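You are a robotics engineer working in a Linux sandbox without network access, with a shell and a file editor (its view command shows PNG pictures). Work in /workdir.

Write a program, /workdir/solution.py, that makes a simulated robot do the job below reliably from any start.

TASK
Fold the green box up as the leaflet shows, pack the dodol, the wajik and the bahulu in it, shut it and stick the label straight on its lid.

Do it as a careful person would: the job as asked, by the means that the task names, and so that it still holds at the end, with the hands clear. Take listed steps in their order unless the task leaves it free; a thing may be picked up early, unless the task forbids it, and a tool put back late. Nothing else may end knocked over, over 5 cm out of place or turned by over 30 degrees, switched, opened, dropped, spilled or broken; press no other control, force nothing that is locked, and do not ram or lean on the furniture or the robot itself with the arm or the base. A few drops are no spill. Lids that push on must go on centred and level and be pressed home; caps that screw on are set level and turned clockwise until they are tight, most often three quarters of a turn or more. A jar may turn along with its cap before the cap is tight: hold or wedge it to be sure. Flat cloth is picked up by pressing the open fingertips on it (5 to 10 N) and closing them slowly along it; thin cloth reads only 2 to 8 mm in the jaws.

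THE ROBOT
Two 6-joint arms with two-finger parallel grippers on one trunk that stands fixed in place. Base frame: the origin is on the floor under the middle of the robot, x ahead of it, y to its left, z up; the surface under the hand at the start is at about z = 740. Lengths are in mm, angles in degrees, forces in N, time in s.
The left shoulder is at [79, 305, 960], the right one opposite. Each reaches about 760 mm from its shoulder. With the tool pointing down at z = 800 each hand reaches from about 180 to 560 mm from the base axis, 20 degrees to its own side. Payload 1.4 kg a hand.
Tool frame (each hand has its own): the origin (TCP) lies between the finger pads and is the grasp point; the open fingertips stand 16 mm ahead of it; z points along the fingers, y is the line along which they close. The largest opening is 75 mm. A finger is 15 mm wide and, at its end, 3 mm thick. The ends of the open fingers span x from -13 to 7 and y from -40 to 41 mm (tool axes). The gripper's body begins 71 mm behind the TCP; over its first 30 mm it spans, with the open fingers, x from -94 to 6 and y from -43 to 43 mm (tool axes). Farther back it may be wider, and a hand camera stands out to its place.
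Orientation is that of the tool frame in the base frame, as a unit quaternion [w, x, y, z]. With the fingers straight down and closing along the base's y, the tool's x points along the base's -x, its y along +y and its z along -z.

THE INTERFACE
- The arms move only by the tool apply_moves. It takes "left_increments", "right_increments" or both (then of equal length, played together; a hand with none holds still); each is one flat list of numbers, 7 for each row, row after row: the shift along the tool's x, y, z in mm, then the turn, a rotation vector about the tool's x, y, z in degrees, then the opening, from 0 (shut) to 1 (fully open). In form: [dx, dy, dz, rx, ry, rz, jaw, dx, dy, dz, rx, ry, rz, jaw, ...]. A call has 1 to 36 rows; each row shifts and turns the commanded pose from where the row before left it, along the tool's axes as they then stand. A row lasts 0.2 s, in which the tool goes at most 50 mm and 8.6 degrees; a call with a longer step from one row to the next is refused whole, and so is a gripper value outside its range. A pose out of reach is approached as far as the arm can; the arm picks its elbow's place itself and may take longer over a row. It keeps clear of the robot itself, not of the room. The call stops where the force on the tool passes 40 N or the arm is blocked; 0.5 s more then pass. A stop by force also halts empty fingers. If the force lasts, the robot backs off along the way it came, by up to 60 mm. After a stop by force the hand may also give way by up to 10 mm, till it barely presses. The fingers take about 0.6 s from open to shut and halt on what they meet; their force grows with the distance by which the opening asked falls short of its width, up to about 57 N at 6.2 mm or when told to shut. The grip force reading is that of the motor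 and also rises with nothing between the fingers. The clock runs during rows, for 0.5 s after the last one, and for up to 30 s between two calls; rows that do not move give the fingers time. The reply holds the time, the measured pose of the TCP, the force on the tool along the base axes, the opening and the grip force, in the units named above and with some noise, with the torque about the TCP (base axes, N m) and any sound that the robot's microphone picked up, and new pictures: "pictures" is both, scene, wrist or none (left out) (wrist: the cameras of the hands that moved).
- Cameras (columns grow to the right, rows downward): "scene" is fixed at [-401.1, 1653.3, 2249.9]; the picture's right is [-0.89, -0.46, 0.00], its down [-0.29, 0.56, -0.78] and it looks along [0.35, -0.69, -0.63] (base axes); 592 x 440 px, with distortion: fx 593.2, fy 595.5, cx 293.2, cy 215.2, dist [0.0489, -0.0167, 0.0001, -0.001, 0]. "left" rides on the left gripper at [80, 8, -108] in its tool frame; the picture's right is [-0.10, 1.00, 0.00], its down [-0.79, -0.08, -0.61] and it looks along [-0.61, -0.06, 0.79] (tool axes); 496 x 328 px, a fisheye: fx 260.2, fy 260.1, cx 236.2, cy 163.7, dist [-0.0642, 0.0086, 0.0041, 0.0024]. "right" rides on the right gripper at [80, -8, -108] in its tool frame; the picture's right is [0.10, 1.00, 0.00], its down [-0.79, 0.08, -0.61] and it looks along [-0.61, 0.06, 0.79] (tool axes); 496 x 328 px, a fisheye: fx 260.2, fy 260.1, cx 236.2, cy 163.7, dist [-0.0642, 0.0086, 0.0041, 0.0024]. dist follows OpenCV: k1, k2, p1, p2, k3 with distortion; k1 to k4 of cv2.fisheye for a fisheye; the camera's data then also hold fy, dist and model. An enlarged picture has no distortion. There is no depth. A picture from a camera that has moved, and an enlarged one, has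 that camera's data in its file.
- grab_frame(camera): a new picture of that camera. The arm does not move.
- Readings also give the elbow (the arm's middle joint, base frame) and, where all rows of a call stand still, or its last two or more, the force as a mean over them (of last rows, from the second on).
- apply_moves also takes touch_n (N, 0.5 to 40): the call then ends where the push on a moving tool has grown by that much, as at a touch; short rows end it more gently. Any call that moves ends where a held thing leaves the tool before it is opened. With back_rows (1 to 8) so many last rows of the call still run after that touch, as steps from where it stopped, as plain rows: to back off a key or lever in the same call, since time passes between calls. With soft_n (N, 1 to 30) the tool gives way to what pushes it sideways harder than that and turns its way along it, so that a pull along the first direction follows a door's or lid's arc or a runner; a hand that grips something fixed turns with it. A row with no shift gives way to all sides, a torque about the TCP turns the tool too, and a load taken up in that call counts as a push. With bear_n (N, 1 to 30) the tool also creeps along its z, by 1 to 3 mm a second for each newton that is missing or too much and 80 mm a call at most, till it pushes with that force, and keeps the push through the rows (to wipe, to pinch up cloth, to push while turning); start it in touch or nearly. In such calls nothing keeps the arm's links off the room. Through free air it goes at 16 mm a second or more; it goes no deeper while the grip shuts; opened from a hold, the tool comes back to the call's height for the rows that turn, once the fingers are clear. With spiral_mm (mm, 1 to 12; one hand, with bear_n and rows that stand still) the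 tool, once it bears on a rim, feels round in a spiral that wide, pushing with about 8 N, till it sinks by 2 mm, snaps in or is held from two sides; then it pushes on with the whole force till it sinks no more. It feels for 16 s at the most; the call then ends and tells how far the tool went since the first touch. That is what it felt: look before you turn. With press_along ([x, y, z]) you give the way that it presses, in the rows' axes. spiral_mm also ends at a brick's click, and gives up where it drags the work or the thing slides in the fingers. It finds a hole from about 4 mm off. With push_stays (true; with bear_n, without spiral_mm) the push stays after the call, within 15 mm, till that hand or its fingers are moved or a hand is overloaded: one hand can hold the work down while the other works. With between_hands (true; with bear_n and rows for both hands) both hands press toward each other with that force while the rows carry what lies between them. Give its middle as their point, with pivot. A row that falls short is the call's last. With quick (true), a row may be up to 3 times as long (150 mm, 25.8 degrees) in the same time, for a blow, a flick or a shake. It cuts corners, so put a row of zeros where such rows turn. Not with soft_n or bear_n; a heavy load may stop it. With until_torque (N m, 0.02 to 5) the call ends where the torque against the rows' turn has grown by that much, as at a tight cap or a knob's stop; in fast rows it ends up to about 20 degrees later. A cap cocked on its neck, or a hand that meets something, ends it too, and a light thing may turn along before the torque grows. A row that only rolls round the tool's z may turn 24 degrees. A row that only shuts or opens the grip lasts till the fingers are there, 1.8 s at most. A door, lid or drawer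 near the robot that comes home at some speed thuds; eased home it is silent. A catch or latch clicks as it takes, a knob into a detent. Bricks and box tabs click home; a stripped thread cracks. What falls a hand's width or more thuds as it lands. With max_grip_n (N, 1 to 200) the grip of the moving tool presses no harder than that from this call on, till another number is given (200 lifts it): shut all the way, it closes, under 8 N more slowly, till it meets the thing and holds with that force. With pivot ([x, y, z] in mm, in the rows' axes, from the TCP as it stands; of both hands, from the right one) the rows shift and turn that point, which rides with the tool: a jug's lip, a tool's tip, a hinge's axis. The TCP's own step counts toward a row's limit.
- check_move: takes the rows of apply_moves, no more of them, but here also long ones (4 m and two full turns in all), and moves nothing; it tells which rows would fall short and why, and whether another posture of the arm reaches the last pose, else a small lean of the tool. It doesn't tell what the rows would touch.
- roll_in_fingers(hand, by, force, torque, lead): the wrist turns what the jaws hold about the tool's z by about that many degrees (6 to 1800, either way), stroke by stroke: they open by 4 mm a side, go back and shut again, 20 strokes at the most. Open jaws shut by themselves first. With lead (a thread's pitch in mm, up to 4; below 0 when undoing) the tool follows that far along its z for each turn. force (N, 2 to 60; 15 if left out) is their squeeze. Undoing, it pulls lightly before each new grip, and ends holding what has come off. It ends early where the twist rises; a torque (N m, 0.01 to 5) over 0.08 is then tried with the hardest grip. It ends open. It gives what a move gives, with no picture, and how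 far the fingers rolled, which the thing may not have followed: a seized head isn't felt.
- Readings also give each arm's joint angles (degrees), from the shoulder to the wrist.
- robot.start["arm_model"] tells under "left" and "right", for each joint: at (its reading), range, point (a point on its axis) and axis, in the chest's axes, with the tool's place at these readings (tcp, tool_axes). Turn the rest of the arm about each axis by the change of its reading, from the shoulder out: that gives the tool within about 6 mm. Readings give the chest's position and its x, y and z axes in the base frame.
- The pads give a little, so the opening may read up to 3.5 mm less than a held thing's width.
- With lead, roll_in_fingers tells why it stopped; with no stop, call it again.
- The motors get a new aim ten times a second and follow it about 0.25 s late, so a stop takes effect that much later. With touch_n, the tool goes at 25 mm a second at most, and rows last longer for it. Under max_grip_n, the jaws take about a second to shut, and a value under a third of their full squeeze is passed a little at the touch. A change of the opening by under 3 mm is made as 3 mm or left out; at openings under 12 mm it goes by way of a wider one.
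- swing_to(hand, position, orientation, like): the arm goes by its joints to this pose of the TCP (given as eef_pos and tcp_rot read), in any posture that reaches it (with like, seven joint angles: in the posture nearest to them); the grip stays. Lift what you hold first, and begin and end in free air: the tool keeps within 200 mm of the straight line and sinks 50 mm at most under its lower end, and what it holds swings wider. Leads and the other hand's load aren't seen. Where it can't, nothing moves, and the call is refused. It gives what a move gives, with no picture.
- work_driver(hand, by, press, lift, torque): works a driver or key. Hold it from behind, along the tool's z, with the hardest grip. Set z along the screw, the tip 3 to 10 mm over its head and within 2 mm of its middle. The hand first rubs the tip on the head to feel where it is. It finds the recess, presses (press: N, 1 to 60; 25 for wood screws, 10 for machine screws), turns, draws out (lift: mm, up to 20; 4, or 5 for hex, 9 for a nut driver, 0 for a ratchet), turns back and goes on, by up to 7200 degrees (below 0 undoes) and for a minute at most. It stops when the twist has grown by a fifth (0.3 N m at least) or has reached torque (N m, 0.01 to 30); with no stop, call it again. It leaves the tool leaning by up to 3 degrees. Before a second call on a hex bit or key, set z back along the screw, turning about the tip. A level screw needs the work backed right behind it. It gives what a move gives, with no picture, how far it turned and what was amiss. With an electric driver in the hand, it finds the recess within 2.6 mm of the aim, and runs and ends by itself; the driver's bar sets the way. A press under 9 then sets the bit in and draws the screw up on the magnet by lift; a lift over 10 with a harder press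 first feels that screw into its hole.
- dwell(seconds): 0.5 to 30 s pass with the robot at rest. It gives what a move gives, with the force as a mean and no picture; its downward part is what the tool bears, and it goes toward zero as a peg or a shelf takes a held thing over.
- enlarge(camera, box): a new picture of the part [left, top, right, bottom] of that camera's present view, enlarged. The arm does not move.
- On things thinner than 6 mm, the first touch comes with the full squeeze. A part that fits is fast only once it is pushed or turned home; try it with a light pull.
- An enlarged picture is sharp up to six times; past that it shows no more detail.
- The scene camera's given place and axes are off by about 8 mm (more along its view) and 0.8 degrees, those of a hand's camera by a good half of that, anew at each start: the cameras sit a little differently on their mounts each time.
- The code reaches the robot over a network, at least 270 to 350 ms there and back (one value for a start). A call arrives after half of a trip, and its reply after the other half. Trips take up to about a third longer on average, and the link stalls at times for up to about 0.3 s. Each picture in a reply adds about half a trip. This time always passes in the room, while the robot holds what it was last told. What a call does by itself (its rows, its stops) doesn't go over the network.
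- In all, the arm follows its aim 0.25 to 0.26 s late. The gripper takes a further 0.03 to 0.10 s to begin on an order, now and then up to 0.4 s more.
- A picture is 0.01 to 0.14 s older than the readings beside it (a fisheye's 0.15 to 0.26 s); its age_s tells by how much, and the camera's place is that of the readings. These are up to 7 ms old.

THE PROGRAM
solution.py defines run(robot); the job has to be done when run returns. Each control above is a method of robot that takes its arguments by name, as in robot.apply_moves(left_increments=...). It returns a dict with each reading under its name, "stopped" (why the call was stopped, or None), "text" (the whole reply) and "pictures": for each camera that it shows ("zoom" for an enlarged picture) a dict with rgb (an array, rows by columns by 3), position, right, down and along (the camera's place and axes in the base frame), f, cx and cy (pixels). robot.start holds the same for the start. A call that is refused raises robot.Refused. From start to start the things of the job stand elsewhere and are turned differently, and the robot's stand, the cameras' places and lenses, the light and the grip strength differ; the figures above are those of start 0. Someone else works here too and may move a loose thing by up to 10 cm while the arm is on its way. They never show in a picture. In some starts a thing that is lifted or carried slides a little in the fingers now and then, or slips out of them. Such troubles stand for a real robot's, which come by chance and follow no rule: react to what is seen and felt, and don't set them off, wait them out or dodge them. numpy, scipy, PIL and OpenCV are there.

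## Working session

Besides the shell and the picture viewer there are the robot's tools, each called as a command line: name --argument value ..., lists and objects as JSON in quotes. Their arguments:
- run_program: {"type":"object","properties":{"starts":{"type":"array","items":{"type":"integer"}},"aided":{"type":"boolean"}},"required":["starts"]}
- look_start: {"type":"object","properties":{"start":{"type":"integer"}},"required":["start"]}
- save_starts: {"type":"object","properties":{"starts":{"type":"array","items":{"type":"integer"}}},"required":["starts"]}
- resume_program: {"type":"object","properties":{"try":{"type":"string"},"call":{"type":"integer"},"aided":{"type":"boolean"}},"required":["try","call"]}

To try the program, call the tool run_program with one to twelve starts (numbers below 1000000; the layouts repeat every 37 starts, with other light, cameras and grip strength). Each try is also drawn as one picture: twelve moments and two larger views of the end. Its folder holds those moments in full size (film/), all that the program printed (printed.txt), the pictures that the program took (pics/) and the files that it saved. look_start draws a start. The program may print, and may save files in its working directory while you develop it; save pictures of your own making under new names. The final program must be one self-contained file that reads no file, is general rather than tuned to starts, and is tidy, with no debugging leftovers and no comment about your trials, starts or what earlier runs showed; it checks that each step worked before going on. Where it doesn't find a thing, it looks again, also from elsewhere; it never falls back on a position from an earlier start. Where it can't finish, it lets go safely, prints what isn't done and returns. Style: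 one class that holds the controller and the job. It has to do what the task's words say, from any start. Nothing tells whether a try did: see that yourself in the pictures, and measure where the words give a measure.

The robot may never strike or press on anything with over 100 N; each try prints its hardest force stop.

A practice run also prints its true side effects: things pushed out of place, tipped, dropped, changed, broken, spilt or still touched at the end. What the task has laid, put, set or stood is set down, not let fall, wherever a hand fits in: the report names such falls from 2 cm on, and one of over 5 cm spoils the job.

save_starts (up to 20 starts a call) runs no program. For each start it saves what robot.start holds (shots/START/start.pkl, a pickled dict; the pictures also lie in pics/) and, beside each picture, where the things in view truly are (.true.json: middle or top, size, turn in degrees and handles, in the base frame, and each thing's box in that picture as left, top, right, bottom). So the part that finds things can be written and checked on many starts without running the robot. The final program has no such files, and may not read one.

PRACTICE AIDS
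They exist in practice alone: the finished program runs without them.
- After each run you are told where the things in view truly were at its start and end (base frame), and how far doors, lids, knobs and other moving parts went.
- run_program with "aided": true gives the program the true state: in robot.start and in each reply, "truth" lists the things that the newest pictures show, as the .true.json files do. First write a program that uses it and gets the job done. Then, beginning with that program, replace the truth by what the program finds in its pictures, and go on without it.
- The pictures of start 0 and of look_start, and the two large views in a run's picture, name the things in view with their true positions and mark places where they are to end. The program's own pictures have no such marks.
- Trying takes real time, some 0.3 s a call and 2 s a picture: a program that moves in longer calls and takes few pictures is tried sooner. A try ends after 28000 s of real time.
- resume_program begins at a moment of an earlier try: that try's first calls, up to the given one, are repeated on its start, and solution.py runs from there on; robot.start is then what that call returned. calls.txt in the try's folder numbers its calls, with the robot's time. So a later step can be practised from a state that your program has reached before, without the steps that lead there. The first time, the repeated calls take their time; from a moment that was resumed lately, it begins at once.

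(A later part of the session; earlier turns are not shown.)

View /workdir/v/a.png

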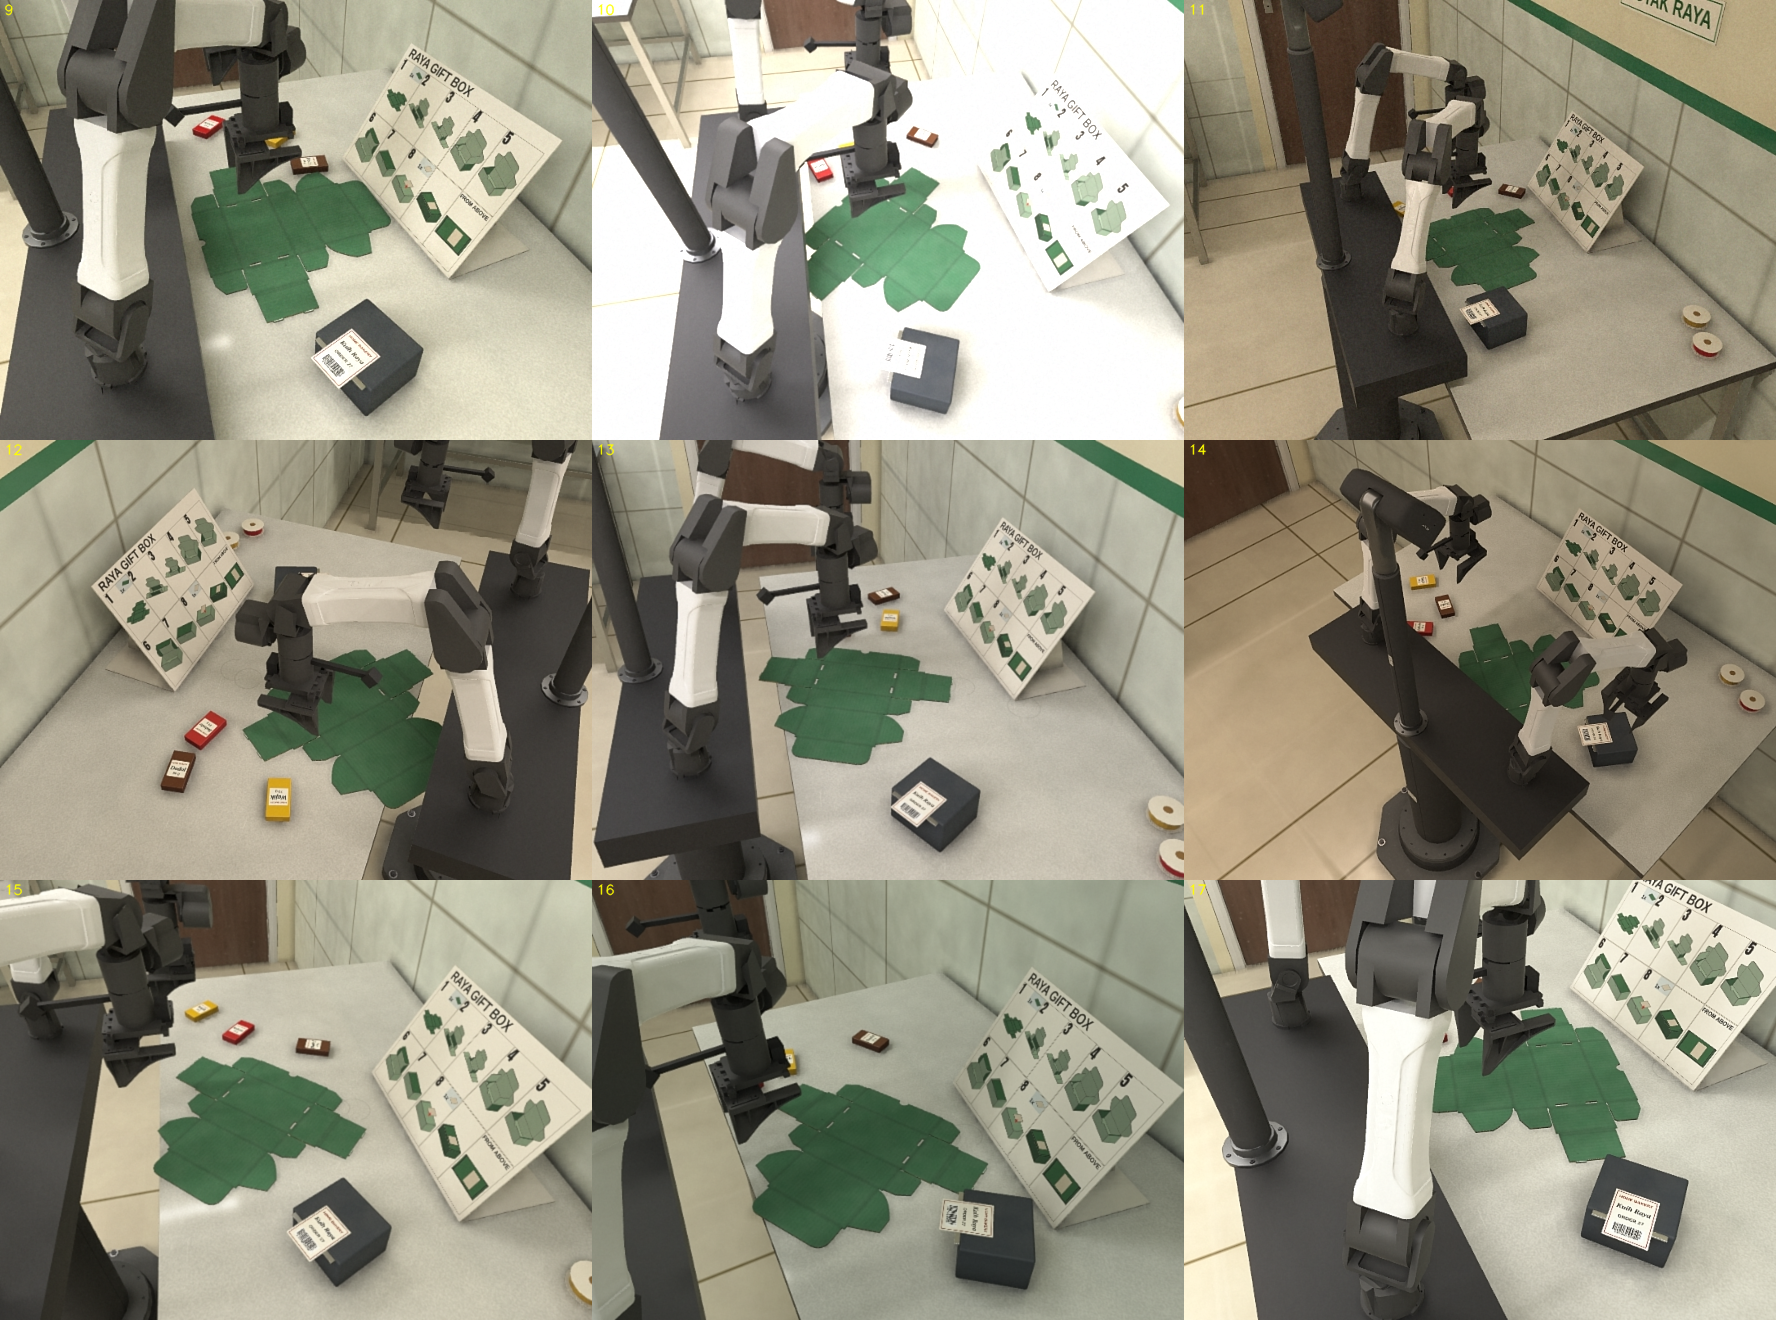

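save_starts --starts '[20,21,22,23,24,25,26]'

```text
shots/20: start.pkl, pics/000_scene.true.json, pics/000_right.true.json, pics/000_left.true.json
shots/21: start.pkl, pics/000_scene.true.json, pics/000_right.true.json, pics/000_left.true.json
shots/22: start.pkl, pics/000_scene.true.json, pics/000_right.true.json, pics/000_left.true.json
shots/23: start.pkl, pics/000_scene.true.json, pics/000_right.true.json, pics/000_left.true.json
shots/24: start.pkl, pics/000_scene.true.json, pics/000_right.true.json, pics/000_left.true.json
shots/25: start.pkl, pics/000_scene.true.json, pics/000_right.true.json, pics/000_left.true.json
shots/26: start.pkl, pics/000_scene.true.json, pics/000_right.true.json, pics/000_left.true.json
```

```bash
cd /workdir && cat > solution.py <<'E'
def run(robot):
    for b in ([0,10,130,130],[100,10,240,130],[20,110,150,240],[120,90,250,210],[200,110,360,230]):
        r=robot.enlarge(camera='scene',box=b)
        print(r['text']); print({k:(v if k!='rgb' else v.shape) for k,v in r['pictures']['zoom'].items()})
    print(r.keys())
    print([a for a in dir(robot) if not a.startswith('_')])
    r=robot.enlarge(camera='right',box=[100,0,400,200])
    print(r['text']); print({k:(v if k!='rgb' else v.shape) for k,v in r['pictures']['zoom'].items()})
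    r=robot.check_move(right_increments=[0,0,100,0,0,0,1, -400,0,0,0,0,0,1])
    print(r)
E
```

```text
(no output)
```

run_program --starts '[8]' --aided true

```text
start 8: the program ran to its end; ended at 3 s after 7 calls; force stops 0; side effects: none; picture: runs/003_start8/film.png
truly, at the start (base frame, mm): green box middle [349.0, -46.0, 741.0], turned -103.0 degrees; dodol middle [472.0, 275.0, 749.0], turned -50.0 degrees; green box inside top [353.0, -47.0, 743.0], turned -103.0 degrees; wajik middle [443.0, 404.0, 749.0], turned 6.0 degrees; bahulu middle [268.0, 157.0, 749.0], turned 124.0 degrees; label middle [525.0, -305.0, 815.0], turned -103.0 degrees; green box front wall middle [266.0, -27.0, 741.0], turned to 0.0 degrees (shut 90.0, open 0.0); green box right outer wall middle [321.0, -173.0, 741.0], turned to -0.0 degrees (shut 90.0, open 0.0); green box right front ear middle [241.0, -143.0, 741.0], turned to -0.0 degrees (shut 90.0, open 0.0); green box back wall middle [433.0, -65.0, 741.0], turned to -0.0 degrees (shut 90.0, open 0.0); green box right wall top middle [313.0, -207.0, 741.0], turned to 0.0 degrees (shut 90.0, open 0.0); green box right back ear middle [405.0, -180.0, 741.0], turned to 0.0 degrees (shut 90.0, open 0.0); green box right inner wall middle [306.0, -240.0, 741.0], turned to 0.0 degrees (shut 90.0, open 0.0); green box left front ear middle [293.0, 89.0, 741.0], turned to -0.0 degrees (shut 90.0, open 0.0); green box left outer wall middle [378.0, 81.0, 741.0], turned to -0.0 degrees (shut 90.0, open 0.0); green box left inner wall middle [393.0, 149.0, 741.0], turned to 0.0 degrees (shut 90.0, open 0.0)
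truly, at the end (base frame, mm): green box middle [349.0, -46.0, 741.0], turned -103.0 degrees; dodol middle [472.0, 275.0, 749.0], turned -50.0 degrees; green box inside top [353.0, -47.0, 743.0], turned -103.0 degrees; wajik middle [443.0, 404.0, 749.0], turned 6.0 degrees; bahulu middle [268.0, 157.0, 749.0], turned 124.0 degrees; label middle [525.0, -305.0, 815.0], turned -103.0 degrees; green box front wall middle [266.0, -27.0, 741.0], turned to 0.0 degrees (shut 90.0, open 0.0); green box right outer wall middle [321.0, -173.0, 741.0], turned to -0.0 degrees (shut 90.0, open 0.0); green box right front ear middle [241.0, -143.0, 741.0], turned to -0.0 degrees (shut 90.0, open 0.0); green box back wall middle [433.0, -65.0, 741.0], turned to -0.0 degrees (shut 90.0, open 0.0); green box right wall top middle [313.0, -207.0, 741.0], turned to 0.0 degrees (shut 90.0, open 0.0); green box right back ear middle [405.0, -180.0, 741.0], turned to 0.0 degrees (shut 90.0, open 0.0); green box right inner wall middle [306.0, -240.0, 741.0], turned to 0.0 degrees (shut 90.0, open 0.0); green box left front ear middle [293.0, 89.0, 741.0], turned to -0.0 degrees (shut 90.0, open 0.0); green box left outer wall middle [378.0, 81.0, 741.0], turned to -0.0 degrees (shut 90.0, open 0.0); green box left inner wall middle [393.0, 149.0, 741.0], turned to 0.0 degrees (shut 90.0, open 0.0)
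truly, parts that move: green box front wall turns from 90 (shut) to 0 (open) degrees: 0 at the start, 0 to 0 on the way, 0 at the end; green box right outer wall turns from 90 (shut) to 0 (open) degrees: -0 at the start, -0 to -0 on the way, -0 at the end; green box right front ear turns from 90 (shut) to 0 (open) degrees: -0 at the start, -0 to -0 on the way, -0 at the end; green box back wall turns from 90 (shut) to 0 (open) degrees: -0 at the start, -0 to -0 on the way, -0 at the end; green box right wall top turns from 90 (shut) to 0 (open) degrees: 0 at the start, 0 to 0 on the way, 0 at the end; green box right back ear turns from 90 (shut) to 0 (open) degrees: 0 at the start, 0 to 0 on the way, 0 at the end; green box right inner wall turns from 90 (shut) to 0 (open) degrees: 0 at the start, 0 to 0 on the way, 0 at the end; green box left front ear turns from 90 (shut) to 0 (open) degrees: -0 at the start, -0 to -0 on the way, -0 at the end
'yaw': -103.0}, {'name': 'wajik', 'centre': [443.0, 404.0, 749.0], 'size': [46.0, 85.0, 18.0], 'yaw': 6.0, 'tilt': 0, 'foot_top_z': [740.0, 758.0]}, {'name': 'bahulu', 'centre': [268.0, 157.0, 749.0], 'size': [46.0, 85.0, 18.0], 'yaw': 124.0, 'tilt': 0, 'foot_top_z': [740.0, 758.0]}, {'name': 'label', 'centre': [525.0, -305.0, 815.0], 'size': [60.0, 80.0, 0.0], 'yaw': -103.0, 'tilt': 0, 'foot_top_z': [815.0, 816.0]}, {'name': 'green box front wall', 'centre': [266.0, -27.0, 741.0], 'moves': 'turns', 'axis': [0.22, 0.98, 0.0], 'pivot': [297.0, -34.0, 741.0], 'now': 0.0, 'shut_open': [90.0, 0.0]}, {'name': 'green box right outer wall', 'centre': [321.0, -173.0, 741.0], 'moves': 'turns', 'axis': [-0.98, 0.22, 0.0], 'pivot': [328.0, -142.0, 741.0], 'now': -0.0, 'shut_open': [90.0, 0.0]}, {'name': 'green box right front ear', 'centre':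 [241.0, -143.0, 741.0], 'handles': [[241.0, -162.0, 741.0]], 'moves': 'turns', 'axis': [-0.98, 0.22, 0.0], 'pivot': [244.0, -119.0, 741.0], 'now': -0.0, 'shut_open': [90.0, 0.0]}, {'name': 'green box back wall', 'centre': [433.0, -65.0, 741.0], 'moves': 'turns', 'axis': [-0.22, -0.98, 0.0], 'pivot': [402.0, -58.0, 741.0], 'now': -0.0, 'shut_open': [90.0, 0.0]}, {'name': 'green box right wall top', 'centre': [313.0, -207.0, 741.0], 'moves': 'turns', 'axis': [-0.98, 0.22, 0.0], 'pivot': [314.0, -203.0, 741.0], 'now': 0.0, 'shut_open': [90.0, 0.0]}, {'name': 'green box right back ear', 'centre': [405.0, -180.0, 741.0], 'handles': [[398.0, -197.0, 741.0]], 'moves': 'turns', 'axis': [-0.98, 0.22, 0.0], 'pivot': [413.0, -157.0, 741.0], 'now': 0.0, 'shut_open': [90.0, 0.0]}, {'name': 'green box right inner wall', 'centre': [306.0, -240.0, 741.0], 'handles': [[301.0, -263.0, 741.0]], 'moves': 'turns', 'axis': [-0.98, 0.22, 0.0], 'pivot': [312.0, -210.0, 741.0], 'now': 0.0, 'shut_open': [90.0, 0.0]}, {'name': 'green box left front ear', 'centre': [293.0, 89.0, 741.0], 'handles': [[301.0, 105.0, 741.0]], 'moves': 'turns', 'axis': [0.98, -0.22, 0.0], 'pivot': [286.0, 66.0, 741.0], 'now': -0.0, 'shut_open': [90.0, 0.0]}, {'name': 'green box left outer wall', 'centre': [378.0, 81.0, 741.0], 'moves': 'turns', 'axis': [0.98, -0.22, 0.0], 'pivot': [371.0, 50.0, 741.0], 'now': -0.0, 'shut_open': [90.0, 0.0]}, {'name': 'green box left inner wall', 'centre': [393.0, 149.0, 741.0], 'handles': [[398.0, 171.0, 741.0]], 'moves': 'turns', 'axis': [0.98, -0.22, 0.0], 'pivot': [386.0, 118.0, 741.0], 'now': 0.0, 'shut_open': [90.0, 0.0]}], 'pictures': {}}
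```

```bash
cd /workdir && ls -R runs/003_start8 && cut -c1-900 runs/003_start8/printed.txt; cat runs/003_start8/calls.txt; python3 mont.py v/a.png 3 1 runs/003_start8/pics/*zoom*.png
```

```text
runs/003_start8:
calls.txt
film
film.png
pics
printed.txt
solution.py

runs/003_start8/film:
00_0s.png
01_0s.png
02_0s.png
03_0s.png
04_0s.png
05_0s.png
06_3s.png
07_3s.png
08_3s.png
09_3s.png
10_3s.png
11_3s.png

runs/003_start8/pics:
000_left.json
000_left.png
000_right.json
000_right.png
000_scene.json
000_scene.png
001_zoom.json
001_zoom.png
002_zoom.json
002_zoom.png
003_zoom.json
003_zoom.png
004_zoom.json
004_zoom.png
005_zoom.json
005_zoom.png
006_zoom.json
006_zoom.png
3.74 times; it has an f, cx and cy of its own
{'position': array([ -58. ,  681.1, 1364.5]), 'right': array([-0.8227, -0.5685,  0.    ]), 'down': array([-0.3286,  0.4755, -0.816 ]), 'along': array([ 0.4639, -0.6713, -0.578 ]), 'f': 2168.3, 'cx': 1119.8, 'cy': 757.4, 'age_s': 0.035, 'rgb': (444, 592, 3)}
3.74 times; it has an f, cx and cy of its own
{'position': array([ -58. ,  681.1, 1364.5]), 'right': array([-0.8227, -0.5685,  0.    ]), 'down': array([-0.3286,  0.4755, -0.816 ]), 'along': array([ 0.4639, -0.6713, -0.578 ]), 'f': 2165.3, 'cx': 752.9, 'cy': 758.7, 'age_s': 0.04, 'rgb': (444, 592, 3)}
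3.44 times; it has an f, cx and cy of its own
{'position': array([ -58. ,  681.1, 1364.5]), 'right': array([-0.8227, -0.5685,  0.    ]), 'down': array([-0.3286,  0.4755, -0.816 ]), 'along': array([ 0.4639, -0.6713, -0.578 ]), 'f': 1995.9, 'cx': 1006.1, 'cy': 359.0, 'age_s': 0.028, 'rgb': (444, 592, 3)}
3.72 times; it has an f, cx and cy of its own
{'position': array([ -58. ,  681.1, 1364.5]), 'right': array([-0.8227, -0.5685,  0.    ]), 'down': array([-0.3286,  0.4755, -0.816 ]), 'along': array([ 0.4639, -0.6713, -0.578 ]), 'f': 2157.9, 'cx': 696.7, 'cy': 463.0, 'age_s': 0.022, 'rgb': (444, 592, 3)}
3.70 times; it has an f, cx and cy of its own
{'position': array([ -58. ,  681.1, 1364.5]), 'right': array([-0.8227, -0.5685,  0.    ]), 'down': array([-0.3286,  0.4755, -0.816 ]), 'along': array([ 0.4639, -0.6713, -0.578 ]), 'f': 2147.7, 'cx': 344.4, 'cy': 388.4, 'age_s': 0.036, 'rgb': (444, 592, 3)}
dict_keys(['stopped', 'text', '3.70 times; it has an f, cx and cy of its own', 'truth', 'pictures'])
['Refused', 'start']
1.13 times; it has an f, cx and cy of its own
{'position': array([ 243.8,  -89.3, 1062.2]), 'right': array([-0.1033,  0.9946, -0.0039]), 'down': array([0.7788, 0.0833, 0.6217]), 'along': array([ 0.6187,  0.0612, -0.7832]), 'f': 294.4, 'cx': 215.2, 'cy': 363.2, 'age_s': 0.223, 'rgb': (496, 496, 3)}
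{'stopped': None, 'text': 'right hand would fall short: row 2 (row 2: joint 4 at its end (1 is at the shoulder); short by 238.0 mm and 0.0 degrees; no clear posture reaches the last pose from here)', 'right hand would fall short': 'row 2 (row 2: joint 4 at its end (1 is at the shoulder); short by 238.0 mm and 0.0 degrees; no clear posture reaches the last pose from here)', 'truth': [{'name': 'green box', 'centre': [349.0, -46.0, 741.0], 'size': [196.0, 108.0, 3.0], 'yaw': -103.0, 'tilt': 0, 'foot_top_z': [740.0, 743.0]}, {'name': 'dodol', 'centre': [472.0, 275.0, 749.0], 'size': [46.0, 85.0, 18.0], 'yaw': -50.0, 'tilt': 0, 'foot_top_z': [740.0, 758.0]}, {'name': 'green box inside', 'top': [353.0, -47.0, 743.0], 'size': [152.0, 81.0], 'yaw': -103.0}, {'name': 'wajik', 'centre': [443.0, 404.0, 749.0], 'size': [46.0, 85.0, 18.0], 'yaw': 6.0, 'tilt': 0, 'foot_top_z': [740.0, 758.0]}, {'name'
1 0.2 s enlarge
2 0.7 s enlarge
3 1.2 s enlarge
4 1.6 s enlarge
5 2.1 s enlarge
6 2.6 s enlarge
7 3.1 s check_move
```

View /workdir/v/a.png

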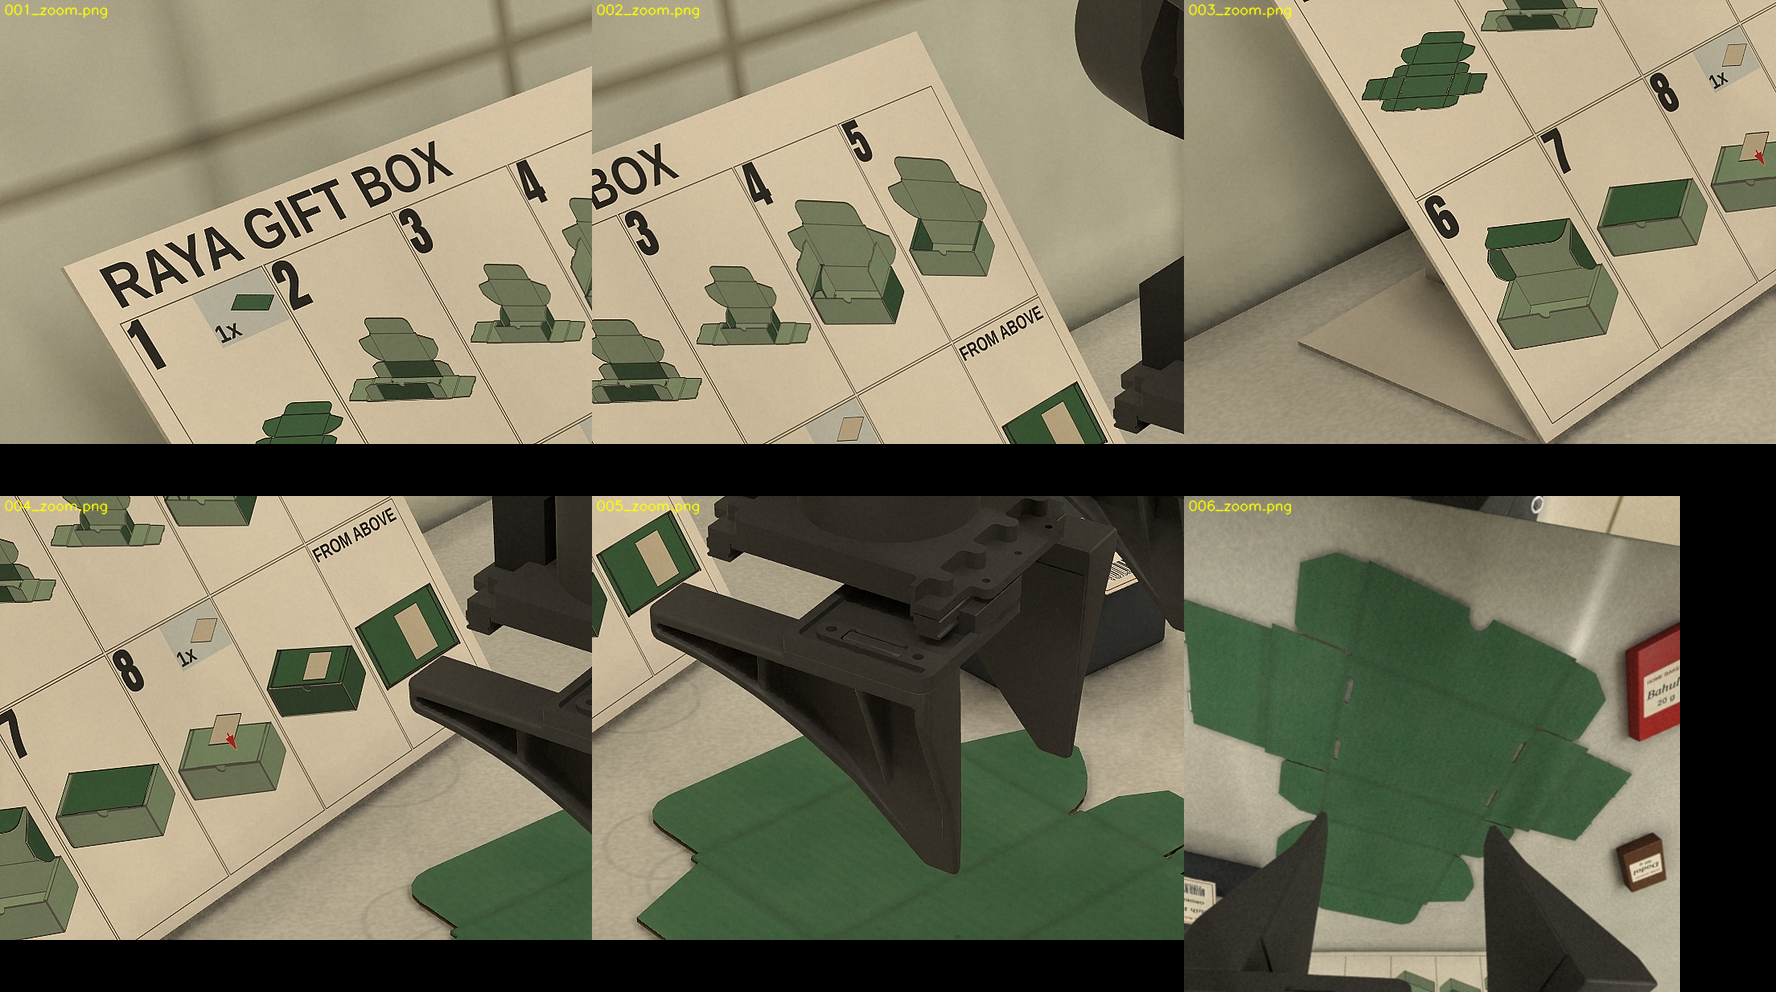

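```bash
cd /workdir && python3 - <<'E'
import json,glob,pickle,numpy as np,collections
P=collections.defaultdict(list)
other=collections.defaultdict(list)
for i in range(27):
    T={}
    for f in glob.glob(f'shots/{i}/pics/*.true.json'):
        for t in json.load(open(f))['things']: T[t['name']]=t
    b=T['green box']; a=np.radians(b['yaw']); R=np.array([[np.cos(a),-np.sin(a),0],[np.sin(a),np.cos(a),0],[0,0,1]])
    c=np.array(b['centre'])
    if i>=20: print(i,[ (n[:5],T[n]['centre'][:2],T[n]['yaw']) for n in ['green box','dodol','wajik','bahulu','label'] if n in T], b['size'])
    for n,t in T.items():
        if n.startswith('green box ') and 'pivot' in t:
            h=R.T@(np.array(t['handles'][0])-c) if 'handles' in t else np.full(3,np.nan)
            P[n].append(np.r_[R.T@(np.array(t['centre'])-c),R.T@(np.array(t['pivot'])-c),R.T@np.array(t['axis']),h,t['shut_open']])
        elif n=='label feeder': print(i,t,T['label'])
np.set_printoptions(precision=1,suppress=True,linewidth=200)
for n,v in sorted(P.items()):
    v=np.array(v); print(f'{n:32s}',len(v),v.mean(0), v.std(0)[:2])
E
```

```text
3 {'name': 'label feeder', 'centre': [467.0, -345.0, 777.0], 'size': [120.0, 118.0, 75.0], 'yaw': -127.0, 'tilt': 0, 'foot_top_z': [740.0, 815.0], 'box': [-43, 165, -2, 220]} {'name': 'label', 'centre': [432.0, -320.0, 815.0], 'size': [60.0, 80.0, 0.0], 'yaw': -127.0, 'tilt': 0, 'foot_top_z': [815.0, 816.0], 'box': [-42, 178, -24, 203]}
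14 {'name': 'label feeder', 'centre': [337.0, -366.0, 777.0], 'size': [120.0, 118.0, 75.0], 'yaw': -126.0, 'tilt': 0, 'foot_top_z': [740.0, 815.0], 'box': [-43, 98, -7, 176]} {'name': 'label', 'centre': [302.0, -341.0, 815.0], 'size': [60.0, 80.0, 0.0], 'yaw': -126.0, 'tilt': 0, 'foot_top_z': [815.0, 816.0], 'box': [-43, 144, -40, 153]}
18 {'name': 'label feeder', 'centre': [527.0, -304.0, 777.0], 'size': [120.0, 118.0, 75.0], 'yaw': -64.0, 'tilt': 0, 'foot_top_z': [740.0, 815.0], 'box': [-29, 136, 28, 211]} {'name': 'label', 'centre': [489.0, -323.0, 815.0], 'size': [60.0, 80.0, 0.0], 'yaw': -64.0, 'tilt': 0, 'foot_top_z': [815.0, 816.0], 'box': [-34, 153, -10, 187]}
20 [('green', [367.0, 59.0], -65.0), ('dodol', [460.0, 486.0], 169.0), ('wajik', [400.0, 334.0], 74.0), ('bahul', [369.0, 443.0], -8.0), ('label', [430.0, -319.0], -115.0)] [196.0, 108.0, 3.0]
20 {'name': 'label feeder', 'centre': [469.0, -337.0, 777.0], 'size': [120.0, 118.0, 75.0], 'yaw': -115.0, 'tilt': 0, 'foot_top_z': [740.0, 815.0], 'box': [-43, 165, -6, 215]} {'name': 'label', 'centre': [430.0, -319.0, 815.0], 'size': [60.0, 80.0, 0.0], 'yaw': -115.0, 'tilt': 0, 'foot_top_z': [815.0, 816.0], 'box': [-43, 176, -28, 198]}
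21 [('green', [324.0, -73.0], -74.0), ('dodol', [523.0, 227.0], -177.0), ('wajik', [301.0, 406.0], -122.0), ('bahul', [433.0, 231.0], -87.0), ('label', [482.0, -347.0], -82.0)] [196.0, 108.0, 3.0]
22 [('green', [305.0, -53.0], -88.0), ('dodol', [567.0, 133.0], -11.0), ('wajik', [459.0, 240.0], 154.0), ('bahul', [288.0, 271.0], -12.0), ('label', [579.0, -324.0], -128.0)] [196.0, 108.0, 3.0]
23 [('green', [368.0, 42.0], -87.0), ('dodol', [667.0, 267.0], -64.0), ('wajik', [527.0, 359.0], 30.0), ('bahul', [396.0, 377.0], 108.0), ('label', [500.0, -179.0], -126.0)] [196.0, 108.0, 3.0]
24 [('green', [444.0, -63.0], 10.0), ('dodol', [234.0, 240.0], 16.0), ('wajik', [267.0, 352.0], -16.0), ('bahul', [419.0, 328.0], -37.0), ('label', [439.0, -282.0], -104.0)] [196.0, 108.0, 3.0]
25 [('green', [420.0, 9.0], -116.0), ('dodol', [591.0, 127.0], -112.0), ('wajik', [548.0, 281.0], 5.0), ('bahul', [399.0, 272.0], -46.0), ('label', [441.0, -482.0], -86.0)] [196.0, 108.0, 3.0]
26 [('green', [441.0, 28.0], -94.0), ('dodol', [734.0, 312.0], -8.0), ('wajik', [539.0, 430.0], -178.0), ('bahul', [416.0, 382.0], 69.0), ('label', [627.0, -279.0], -67.0)] [196.0, 108.0, 3.0]
green box back wall              22 [-0.2 85.8  0.  -0.1 54.2  0.   1.   0.   0.   nan  nan  nan 90.   0. ] [0.5 0.5]
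green box front wall             16 [  0.1 -85.3   0.    0.1 -54.    0.   -1.   -0.    0.    nan   nan   nan  90.    0. ] [0.7 0.3]
green box left back ear          12 [-118.9   83.9    0.   -95.2   86.2    0.    -0.     1.     0.  -137.2   80.     0.    90.     0. ] [0.6 0.6]
green box left front ear         16 [-118.6  -84.3    0.   -94.7  -86.5    0.    -0.     1.     0.  -136.6  -80.5    0.    90.     0. ] [0.6 0.7]
green box left inner wall        16 [-199.1   -0.3    0.  -168.1   -0.2    0.    -0.     1.     0.  -222.5   -0.2    0.    90.     0. ] [0.4 1.1]
green box left lid wing          9 [-111.2  169.     0.   -87.8  167.6    0.    -0.     1.     0.  -133.9  179.7    0.    90.     0. ] [0.5 0.5]
green box left outer wall        17 [-130.     0.1    0.   -98.4   -0.     0.    -0.     1.     0.     nan    nan    nan   90.     0. ] [0.4 0.6]
green box left wall top          18 [-164.9   -0.2    0.  -161.3   -0.1    0.    -0.     1.     0.     nan    nan    nan   90.     0. ] [0.3 0.9]
green box lid                    13 [ -0.6 169.7   0.   -0.5 117.2   0.    1.    0.    0.    nan   nan   nan  90.    0. ] [0.5 0.3]
green box right back ear         21 [118.5  84.4   0.   94.7  86.6   0.    0.   -1.    0.  136.7  80.6   0.   90.    0. ] [0.6 0.8]
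green box right front ear        20 [118.9 -84.    0.   95.1 -86.    0.    0.   -1.    0.  137.1 -80.    0.   90.    0. ] [0.7 0.7]
green box right inner wall       17 [199.    0.5   0.  168.    0.4   0.    0.   -1.    0.  222.4   0.5   0.   90.    0. ] [0.4 1.2]
green box right lid wing         13 [109.4 170.2   0.   86.2 168.4   0.    0.   -1.    0.  132.  180.8   0.   90.    0. ] [0.6 0.4]
green box right outer wall       21 [130.    0.3   0.   98.3   0.2   0.    0.   -1.    0.    nan   nan   nan  90.    0. ] [0.3 0.7]
green box right wall top         20 [164.9   0.3   0.  161.2   0.3   0.    0.   -1.    0.    nan   nan   nan  90.    0. ] [0.4 1. ]
green box tuck flap              9 [ -1.2 250.    0.   -1.2 221.8   0.    1.    0.    0.   -1.4 269.9   0.   90.    0. ] [0.6 0.2]
```

```bash
cd /workdir && pip list 2>/dev/null | head -40; which gcc g++ cc
cat > solution.py <<'E'
import numpy as np, pickle
from scipy.spatial.transform import Rotation as Rot
def pose(r,h):
    q=r[h+'_tcp_rot']; return np.array(r[h+'_eef_pos']),Rot.from_quat([q[1],q[2],q[3],q[0]])
def run(robot):
    np.set_printoptions(precision=1,suppress=True,linewidth=200)
    r=robot.start
    def show(tag,r):
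        p,R=pose(r,'right'); print(tag,r['t'],p,np.degrees((R*Rot.from_quat([0,1,0,0]).inv()).as_rotvec()),r['right_wrist_force'],r['right_grip_width'],r['stopped'])
    show('start',r)
    for k in range(3):
        r=robot.apply_moves(right_increments=[0,0,0,0,0,0,1]*2); show('zero',r)
    print(r['text'][:1500])
    for k in range(5):
        r=robot.apply_moves(right_increments=[0,0,2,0,0,0,1]); show('z+2',r)
    for k in range(5):
        r=robot.apply_moves(right_increments=[0,0,-2,0,0,0,1]); show('z-2',r)
    for k in range(5):
        r=robot.apply_moves(right_increments=[2,0,0,0,0,0,1]); show('x+2',r)
    for k in range(5):
        r=robot.apply_moves(right_increments=[-2,0,0,0,0,0,1]); show('x-2',r)
    for k in range(5):
        r=robot.apply_moves(right_increments=[0,2,0,0,0,0,1]); show('y+2',r)
    for k in range(5):
        r=robot.apply_moves(right_increments=[0,-2,0,0,0,0,1]); show('y-2',r)
    r=robot.apply_moves(right_increments=[0,0,30,0,0,0,0]*5,pictures='both'); show('down150',r)
    r=robot.dwell(seconds=2); show('dwell',r)
    r=robot.apply_moves(right_increments=[0,0,4,0,0,0,0]*20,touch_n=4,pictures='both'); show('touch',r); print(r['text'])
    r=robot.apply_moves(right_increments=[0,0,0,0,0,0,0]*3); show('zero',r)
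    r=robot.apply_moves(right_increments=[0,0,0,0,0,0,0]*10,bear_n=8); show('bear',r); print(r['text'])
    r=robot.apply_moves(right_increments=[0,0,0,0,0,0,0]*3); show('zero',r)
    r=robot.apply_moves(right_increments=[0,0,0,0,0,0,0]*10,bear_n=8,push_stays=True); show('bear',r)
    r=robot.apply_moves(right_increments=[0,4,0,0,0,0,0]*10,bear_n=8,pictures='both'); show('drag',r)
    print([t for t in r['truth'] if t['name']=='green box'])
    r=robot.apply_moves(right_increments=[0,0,-10,0,0,0,0]*3); show('up30',r)
E
```

```text
which: no gcc in (/usr/local/sbin:/usr/local/bin:/usr/sbin:/usr/bin:/sbin:/bin)
which: no g++ in (/usr/local/sbin:/usr/local/bin:/usr/sbin:/usr/bin:/sbin:/bin)
which: no cc in (/usr/local/sbin:/usr/local/bin:/usr/sbin:/usr/bin:/sbin:/bin)
```

run_program --starts '[9]' --aided true

```text
start 9: the program ran to its end; ended at 59 s after 42 calls; force stops 0; side effects: none; picture: runs/004_start9/film.png
truly, at the start (base frame, mm): green box middle [311.0, 24.0, 741.0], turned -86.0 degrees; dodol middle [483.0, 202.0, 749.0], turned -97.0 degrees; green box inside top [315.0, 25.0, 743.0], turned -86.0 degrees; wajik middle [446.0, 346.0, 749.0], turned 127.0 degrees; bahulu middle [280.0, 440.0, 749.0], turned -47.0 degrees; label middle [361.0, -349.0, 815.0], turned -69.0 degrees; green box right front ear middle [234.0, -99.0, 741.0], turned to -0.0 degrees (shut 90.0, open 0.0); green box right outer wall middle [319.0, -105.0, 741.0], turned to -0.0 degrees (shut 90.0, open 0.0); green box front wall middle [226.0, 19.0, 741.0], turned to 0.0 degrees (shut 90.0, open 0.0); green box right wall top middle [321.0, -140.0, 741.0], turned to 0.0 degrees (shut 90.0, open 0.0); green box left inner wall middle [299.0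, 223.0, 741.0], turned to 0.0 degrees (shut 90.0, open 0.0); green box right inner wall middle [323.0, -174.0, 741.0], turned to 0.0 degrees (shut 90.0, open 0.0); green box right back ear middle [402.0, -89.0, 741.0], turned to 0.0 degrees (shut 90.0, open 0.0); green box left wall top middle [301.0, 189.0, 741.0], turned to 0.0 degrees (shut 90.0, open 0.0); green box back wall middle [396.0, 30.0, 741.0], turned to -0.0 degrees (shut 90.0, open 0.0); green box left outer wall middle [303.0, 154.0, 741.0], turned to -0.0 degrees (shut 90.0, open 0.0)
truly, at the end (base frame, mm): green box middle [310.0, 35.0, 741.0], turned -88.0 degrees; dodol middle [483.0, 206.0, 749.0], turned -94.0 degrees; green box inside top [314.0, 35.0, 743.0], turned -88.0 degrees; wajik middle [446.0, 346.0, 749.0], turned 127.0 degrees; bahulu middle [280.0, 440.0, 749.0], turned -47.0 degrees; label middle [361.0, -349.0, 815.0], turned -69.0 degrees; green box front wall middle [225.0, 32.0, 742.0], turned to 0.0 degrees (shut 90.0, open 0.0); green box right front ear middle [230.0, -86.0, 742.0], turned to 0.0 degrees (shut 90.0, open 0.0); green box right outer wall middle [314.0, -95.0, 742.0], turned to 0.0 degrees (shut 90.0, open 0.0); green box right wall top middle [315.0, -130.0, 742.0], turned to -0.0 degrees (shut 90.0, open 0.0); green box right back ear middle [398.0, -82.0, 742.0], turned to 0.0 degrees (shut 90.0, open 0.0); green box back wall middle [396.0, 37.0, 741.0], turned to -0.0 degrees (shut 90.0, open 0.0); green box right inner wall middle [316.0, -164.0, 742.0], turned to -0.0 degrees (shut 90.0, open 0.0); green box left front ear middle [223.0, 151.0, 742.0], turned to 0.0 degrees (shut 90.0, open 0.0); green box left outer wall middle [307.0, 165.0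, 742.0], turned to 0.0 degrees (shut 90.0, open 0.0); green box left back ear middle [391.0, 156.0, 742.0], turned to 0.0 degrees (shut 90.0, open 0.0)
truly, parts that move: green box right front ear turns from 90 (shut) to 0 (open) degrees: -0 at the start, -0 to -0 on the way, 0 at the end; green box right outer wall turns from 90 (shut) to 0 (open) degrees: -0 at the start, -0 to -0 on the way, 0 at the end; green box front wall turns from 90 (shut) to 0 (open) degrees: 0 at the start, 0 to 0 on the way, 0 at the end; green box right wall top turns from 90 (shut) to 0 (open) degrees: 0 at the start, 0 to 0 on the way, -0 at the end; green box left inner wall turns from 90 (shut) to 0 (open) degrees: 0 at the start, 0 to 0 on the way, 0 at the end; green box right inner wall turns from 90 (shut) to 0 (open) degrees: 0 at the start, 0 to 0 on the way, -0 at the end; green box right back ear turns from 90 (shut) to 0 (open) degrees: 0 at the start, 0 to 0 on the way, 0 at the end; green box left wall top turns from 90 (shut) to 0 (open) degrees: 0 at the start, 0 to 0 on the way, 0 at the end
opped in row 16 (right hand): the force on the tool changed by as much as was asked; the commanded pose now lies on the row's line, as far along as the tool got
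t: 44.9
left_eef_pos: [286.1, 264.0, 986.7]
left_tcp_rot: [-0.011, 0.0, 1.0, -0.003]
left_wrist_force: [0.0, 0.0, 0.1]
left_moment: [0.01, 0.0, 0.02]
left_grip_width: 75.0
left_gripper_force: 0.1
left_joint angles: [7.3, 1.2, 0.0, 102.2, 77.9, 89.5, 7.3]
left_elbow: [84.9, 297.1, 1224.1]
right_eef_pos: [269.4, -41.1, 760.5]
right_tcp_rot: [0.003, -0.001, 1.0, 0.013]
right_wrist_force: [-0.9, -0.6, 0.7]
right_moment: [-0.02, 0.0, 0.0]
right_grip_width: 0.0
right_gripper_force: 35.9
right_joint angles: [45.3, 35.6, 0.0, 111.6, 31.4, 89.3, 45.2]
right_elbow: [182.0, -176.0, 1174.9]
right joints allow a turn about the tool's z of: [70.0, -170.0]
chest position: [0.0, 0.0, 960.1]
chest axes: [[1.0, 0.0, 0.0], [0.0, 1.0, 0.0], [0.0, 0.0, 1.0]]
stopped in row 16 (right hand): the force on the tool changed by as much as was asked; the commanded pose now lies on the row's line, as far along as the tool got
zero 46.7 [269.5 -41.  760.5] [ 1.5 -0.3  0.1] [-0.6, -0.6, 1.4] 0.0 None
bear 49.6 [269.2 -40.7 759.2] [ 1.5 -0.3  0.2] [-1.1, -1.7, 10.2] 0.0 None
t: 49.6
left_eef_pos: [286.1, 264.0, 986.7]
left_tcp_rot: [-0.011, 0.0, 1.0, -0.003]
left_wrist_force: [-1.3, -0.2, -0.1]
left_mean force: [-0.22, 0.15, -0.02]
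left_moment: [0.0, -0.02, -0.02]
left_grip_width: 75.0
left_gripper_force: 0.0
left_joint angles: [7.3, 1.2, 0.0, 102.2, 77.9, 89.5, 7.3]
left_elbow: [84.9, 297.1, 1224.1]
right_eef_pos: [269.2, -40.7, 759.2]
right_tcp_rot: [0.003, -0.002, 1.0, 0.013]
right_wrist_force: [-1.1, -1.7, 10.2]
right_mean force: [-0.59, -1.14, 6.81]
right_moment: [-0.05, -0.05, -0.03]
right_grip_width: 0.0
right_gripper_force: 36.1
right_joint angles: [45.3, 35.8, 0.0, 111.6, 31.2, 89.3, 45.2]
right_elbow: [182.9, -176.0, 1174.0]
right joints allow a turn about the tool's z of: [70.0, -170.0]
chest position: [-0.1, 0.0, 960.1]
chest axes: [[1.0, 0.0, 0.0001], [0.0, 1.0, 0.0], [-0.0001, 0.0, 1.0]]
zero 51.1 [269.2 -40.7 759.2] [ 1.5 -0.3  0.2] [-0.1, -1.6, 9.2] 0.0 None
bear 54.0 [269.4 -40.8 759.2] [ 1.5 -0.3  0.1] [-0.5, -1.7, 8.7] 0.0 None
drag 56.8 [266.8 -20.5 759.5] [-2.1  0.6  0.6] [-1.5, -3.1, 7.9] 0.0 None
[{'name': 'green box', 'centre': [310.0, 34.0, 741.0], 'size': [196.0, 108.0, 3.0], 'yaw': -88.0, 'tilt': 0, 'foot_top_z': [740.0, 743.0]}]
up30 58.6 [265.3 -12.1 767.1] [-0.8  0.3  0.6] [-0.1, 0.6, -0.9] 0.0 None
```

```bash
cd /workdir && grep -E '^(start|zero|z[+-]2|x[+-]2|y[+-]2|down|dwell|touch)' runs/004_start9/printed.txt; python3 -c "
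import importlib.metadata as m
print([d.metadata['Name'] for d in m.distributions()])"
```

```text
start 0.0 [267.9 -47.5 956.9] [ 1.  -0.1  0.3] [-0.1, -0.1, -0.5] 75.0 None
zero 1.1 [268.  -47.4 956.9] [ 1.  -0.1  0.3] [-0.4, -0.4, 0.9] 75.0 None
zero 2.4 [268.  -47.4 956.9] [ 1.  -0.1  0.3] [0.3, 0.6, -0.5] 75.0 None
zero 3.7 [268.  -47.4 956.9] [ 1.  -0.1  0.3] [0.0, -0.6, 0.2] 75.0 None
z+2 4.8 [268.2 -47.2 956.8] [ 1.  -0.1  0.3] [0.1, 0.2, 0.8] 75.0 None
z+2 5.8 [268.  -47.2 955.7] [ 1.  -0.1  0.3] [0.2, 0.0, 0.9] 75.0 None
z+2 6.9 [268.  -47.2 954.1] [ 1.  -0.1  0.3] [0.2, 0.1, 1.5] 75.0 None
z+2 7.9 [267.3 -47.7 951.9] [1.  0.  0.3] [1.0, 1.1, 1.3] 75.0 None
z+2 9.0 [267.3 -47.3 950.4] [ 1.1 -0.1  0.3] [0.6, 0.1, 0.8] 75.0 None
z-2 10.0 [267.  -47.8 950.5] [1.  0.  0.3] [-1.3, 0.6, -1.2] 75.0 None
z-2 11.1 [267.  -47.7 950.7] [1.  0.  0.3] [-1.2, -0.7, -0.7] 75.0 None
z-2 12.2 [267.4 -47.9 951.5] [1.  0.  0.3] [-0.3, -0.7, -0.2] 75.0 None
z-2 13.3 [268.3 -47.6 953.1] [ 1.1 -0.1  0.3] [-1.3, -0.8, -0.3] 75.0 None
z-2 14.4 [268.  -47.8 954.3] [1.  0.  0.3] [0.2, -0.9, -0.6] 75.0 None
x+2 15.5 [267.2 -46.9 954.4] [ 1.1 -0.1  0.5] [0.9, 0.7, -0.2] 75.0 None
x+2 16.5 [267.1 -46.5 954.6] [ 1.1 -0.1  0.5] [1.1, 0.6, 0.9] 75.0 None
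x+2 17.6 [266.2 -46.3 954.6] [ 1.1 -0.1  0.5] [2.2, 1.6, 1.1] 75.0 None
x+2 18.7 [263.5 -46.1 953.7] [0.9 0.1 0.5] [1.0, 0.6, 0.3] 75.0 None
x+2 19.7 [259.8 -47.4 953.9] [0.8 0.3 0.6] [1.0, 0.8, 0.4] 75.0 None
x-2 20.8 [260.5 -48.1 953.4] [0.7 0.3 0.5] [-0.6, 0.2, -0.5] 75.0 None
x-2 21.9 [260.7 -48.4 953.5] [0.7 0.3 0.3] [0.2, -0.2, -1.1] 75.0 None
x-2 22.9 [262.1 -48.1 954.5] [0.9 0.2 0.3] [-1.0, 0.2, -0.3] 75.0 None
x-2 24.0 [263.4 -47.5 955.9] [1.  0.  0.2] [-0.6, -0.2, 0.2] 75.0 None
x-2 25.1 [266.  -47.1 957.4] [ 1.4 -0.3  0.1] [-1.7, -0.2, 0.5] 75.0 None
y+2 26.1 [266.5 -46.2 958.4] [ 1.5 -0.5  0.1] [-1.0, -0.6, -0.9] 75.0 None
y+2 27.2 [266.7 -44.5 957.9] [ 1.5 -0.3  0.3] [-0.7, -1.0, 0.0] 75.0 None
y+2 28.2 [267.6 -43.1 957.5] [ 1.5 -0.3  0.3] [-1.3, -1.9, -0.9] 75.0 None
y+2 29.4 [267.4 -40.8 957.1] [ 1.4 -0.5  0.5] [-1.4, -0.9, -1.6] 75.0 None
y+2 30.4 [267.5 -40.1 958. ] [ 1.5 -0.3  0.5] [-1.4, -1.6, -1.4] 75.0 None
y-2 31.5 [268.1 -40.3 958.1] [ 1.5 -0.5  0.6] [-0.8, -1.8, -1.2] 75.0 None
y-2 32.6 [268.1 -41.  958.1] [ 1.4 -0.3  0.5] [-0.5, -0.2, 0.4] 75.0 None
y-2 33.6 [268.6 -41.5 958.3] [ 1.5 -0.5  0.3] [0.4, 1.2, 0.1] 75.0 None
y-2 34.8 [268.7 -42.1 958. ] [ 1.4 -0.3  0.3] [0.2, 1.0, 0.5] 75.0 None
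y-2 35.8 [268.6 -43.7 957. ] [ 1.1 -0.2  0.1] [0.3, 1.3, 0.8] 75.0 None
down150 37.7 [270.9 -40.1 814.6] [ 1.7 -0.7  0.2] [0.7, 0.3, 0.8] 0.0 None
dwell 40.9 [270.8 -40.4 814.5] [ 1.7 -0.6  0.2] [-0.1, -0.4, 0.2] 0.0 None
touch 44.9 [269.4 -41.1 760.5] [ 1.5 -0.3  0.1] [-0.9, -0.6, 0.7] 0.0 stopped in row 16 (right hand): the force on the tool changed by as much as was asked; the commanded pose now lies on the row's line, as far along as the tool got
zero 46.7 [269.5 -41.  760.5] [ 1.5 -0.3  0.1] [-0.6, -0.6, 1.4] 0.0 None
zero 51.1 [269.2 -40.7 759.2] [ 1.5 -0.3  0.2] [-0.1, -1.6, 9.2] 0.0 None
['opencv-python-headless', 'PyOpenGL', 'scipy', 'pillow', 'fsspec', 'numpy', 'absl-py', 'glfw', 'mujoco', 'etils', 'typing_extensions', 'importlib_resources', 'zipp']
```

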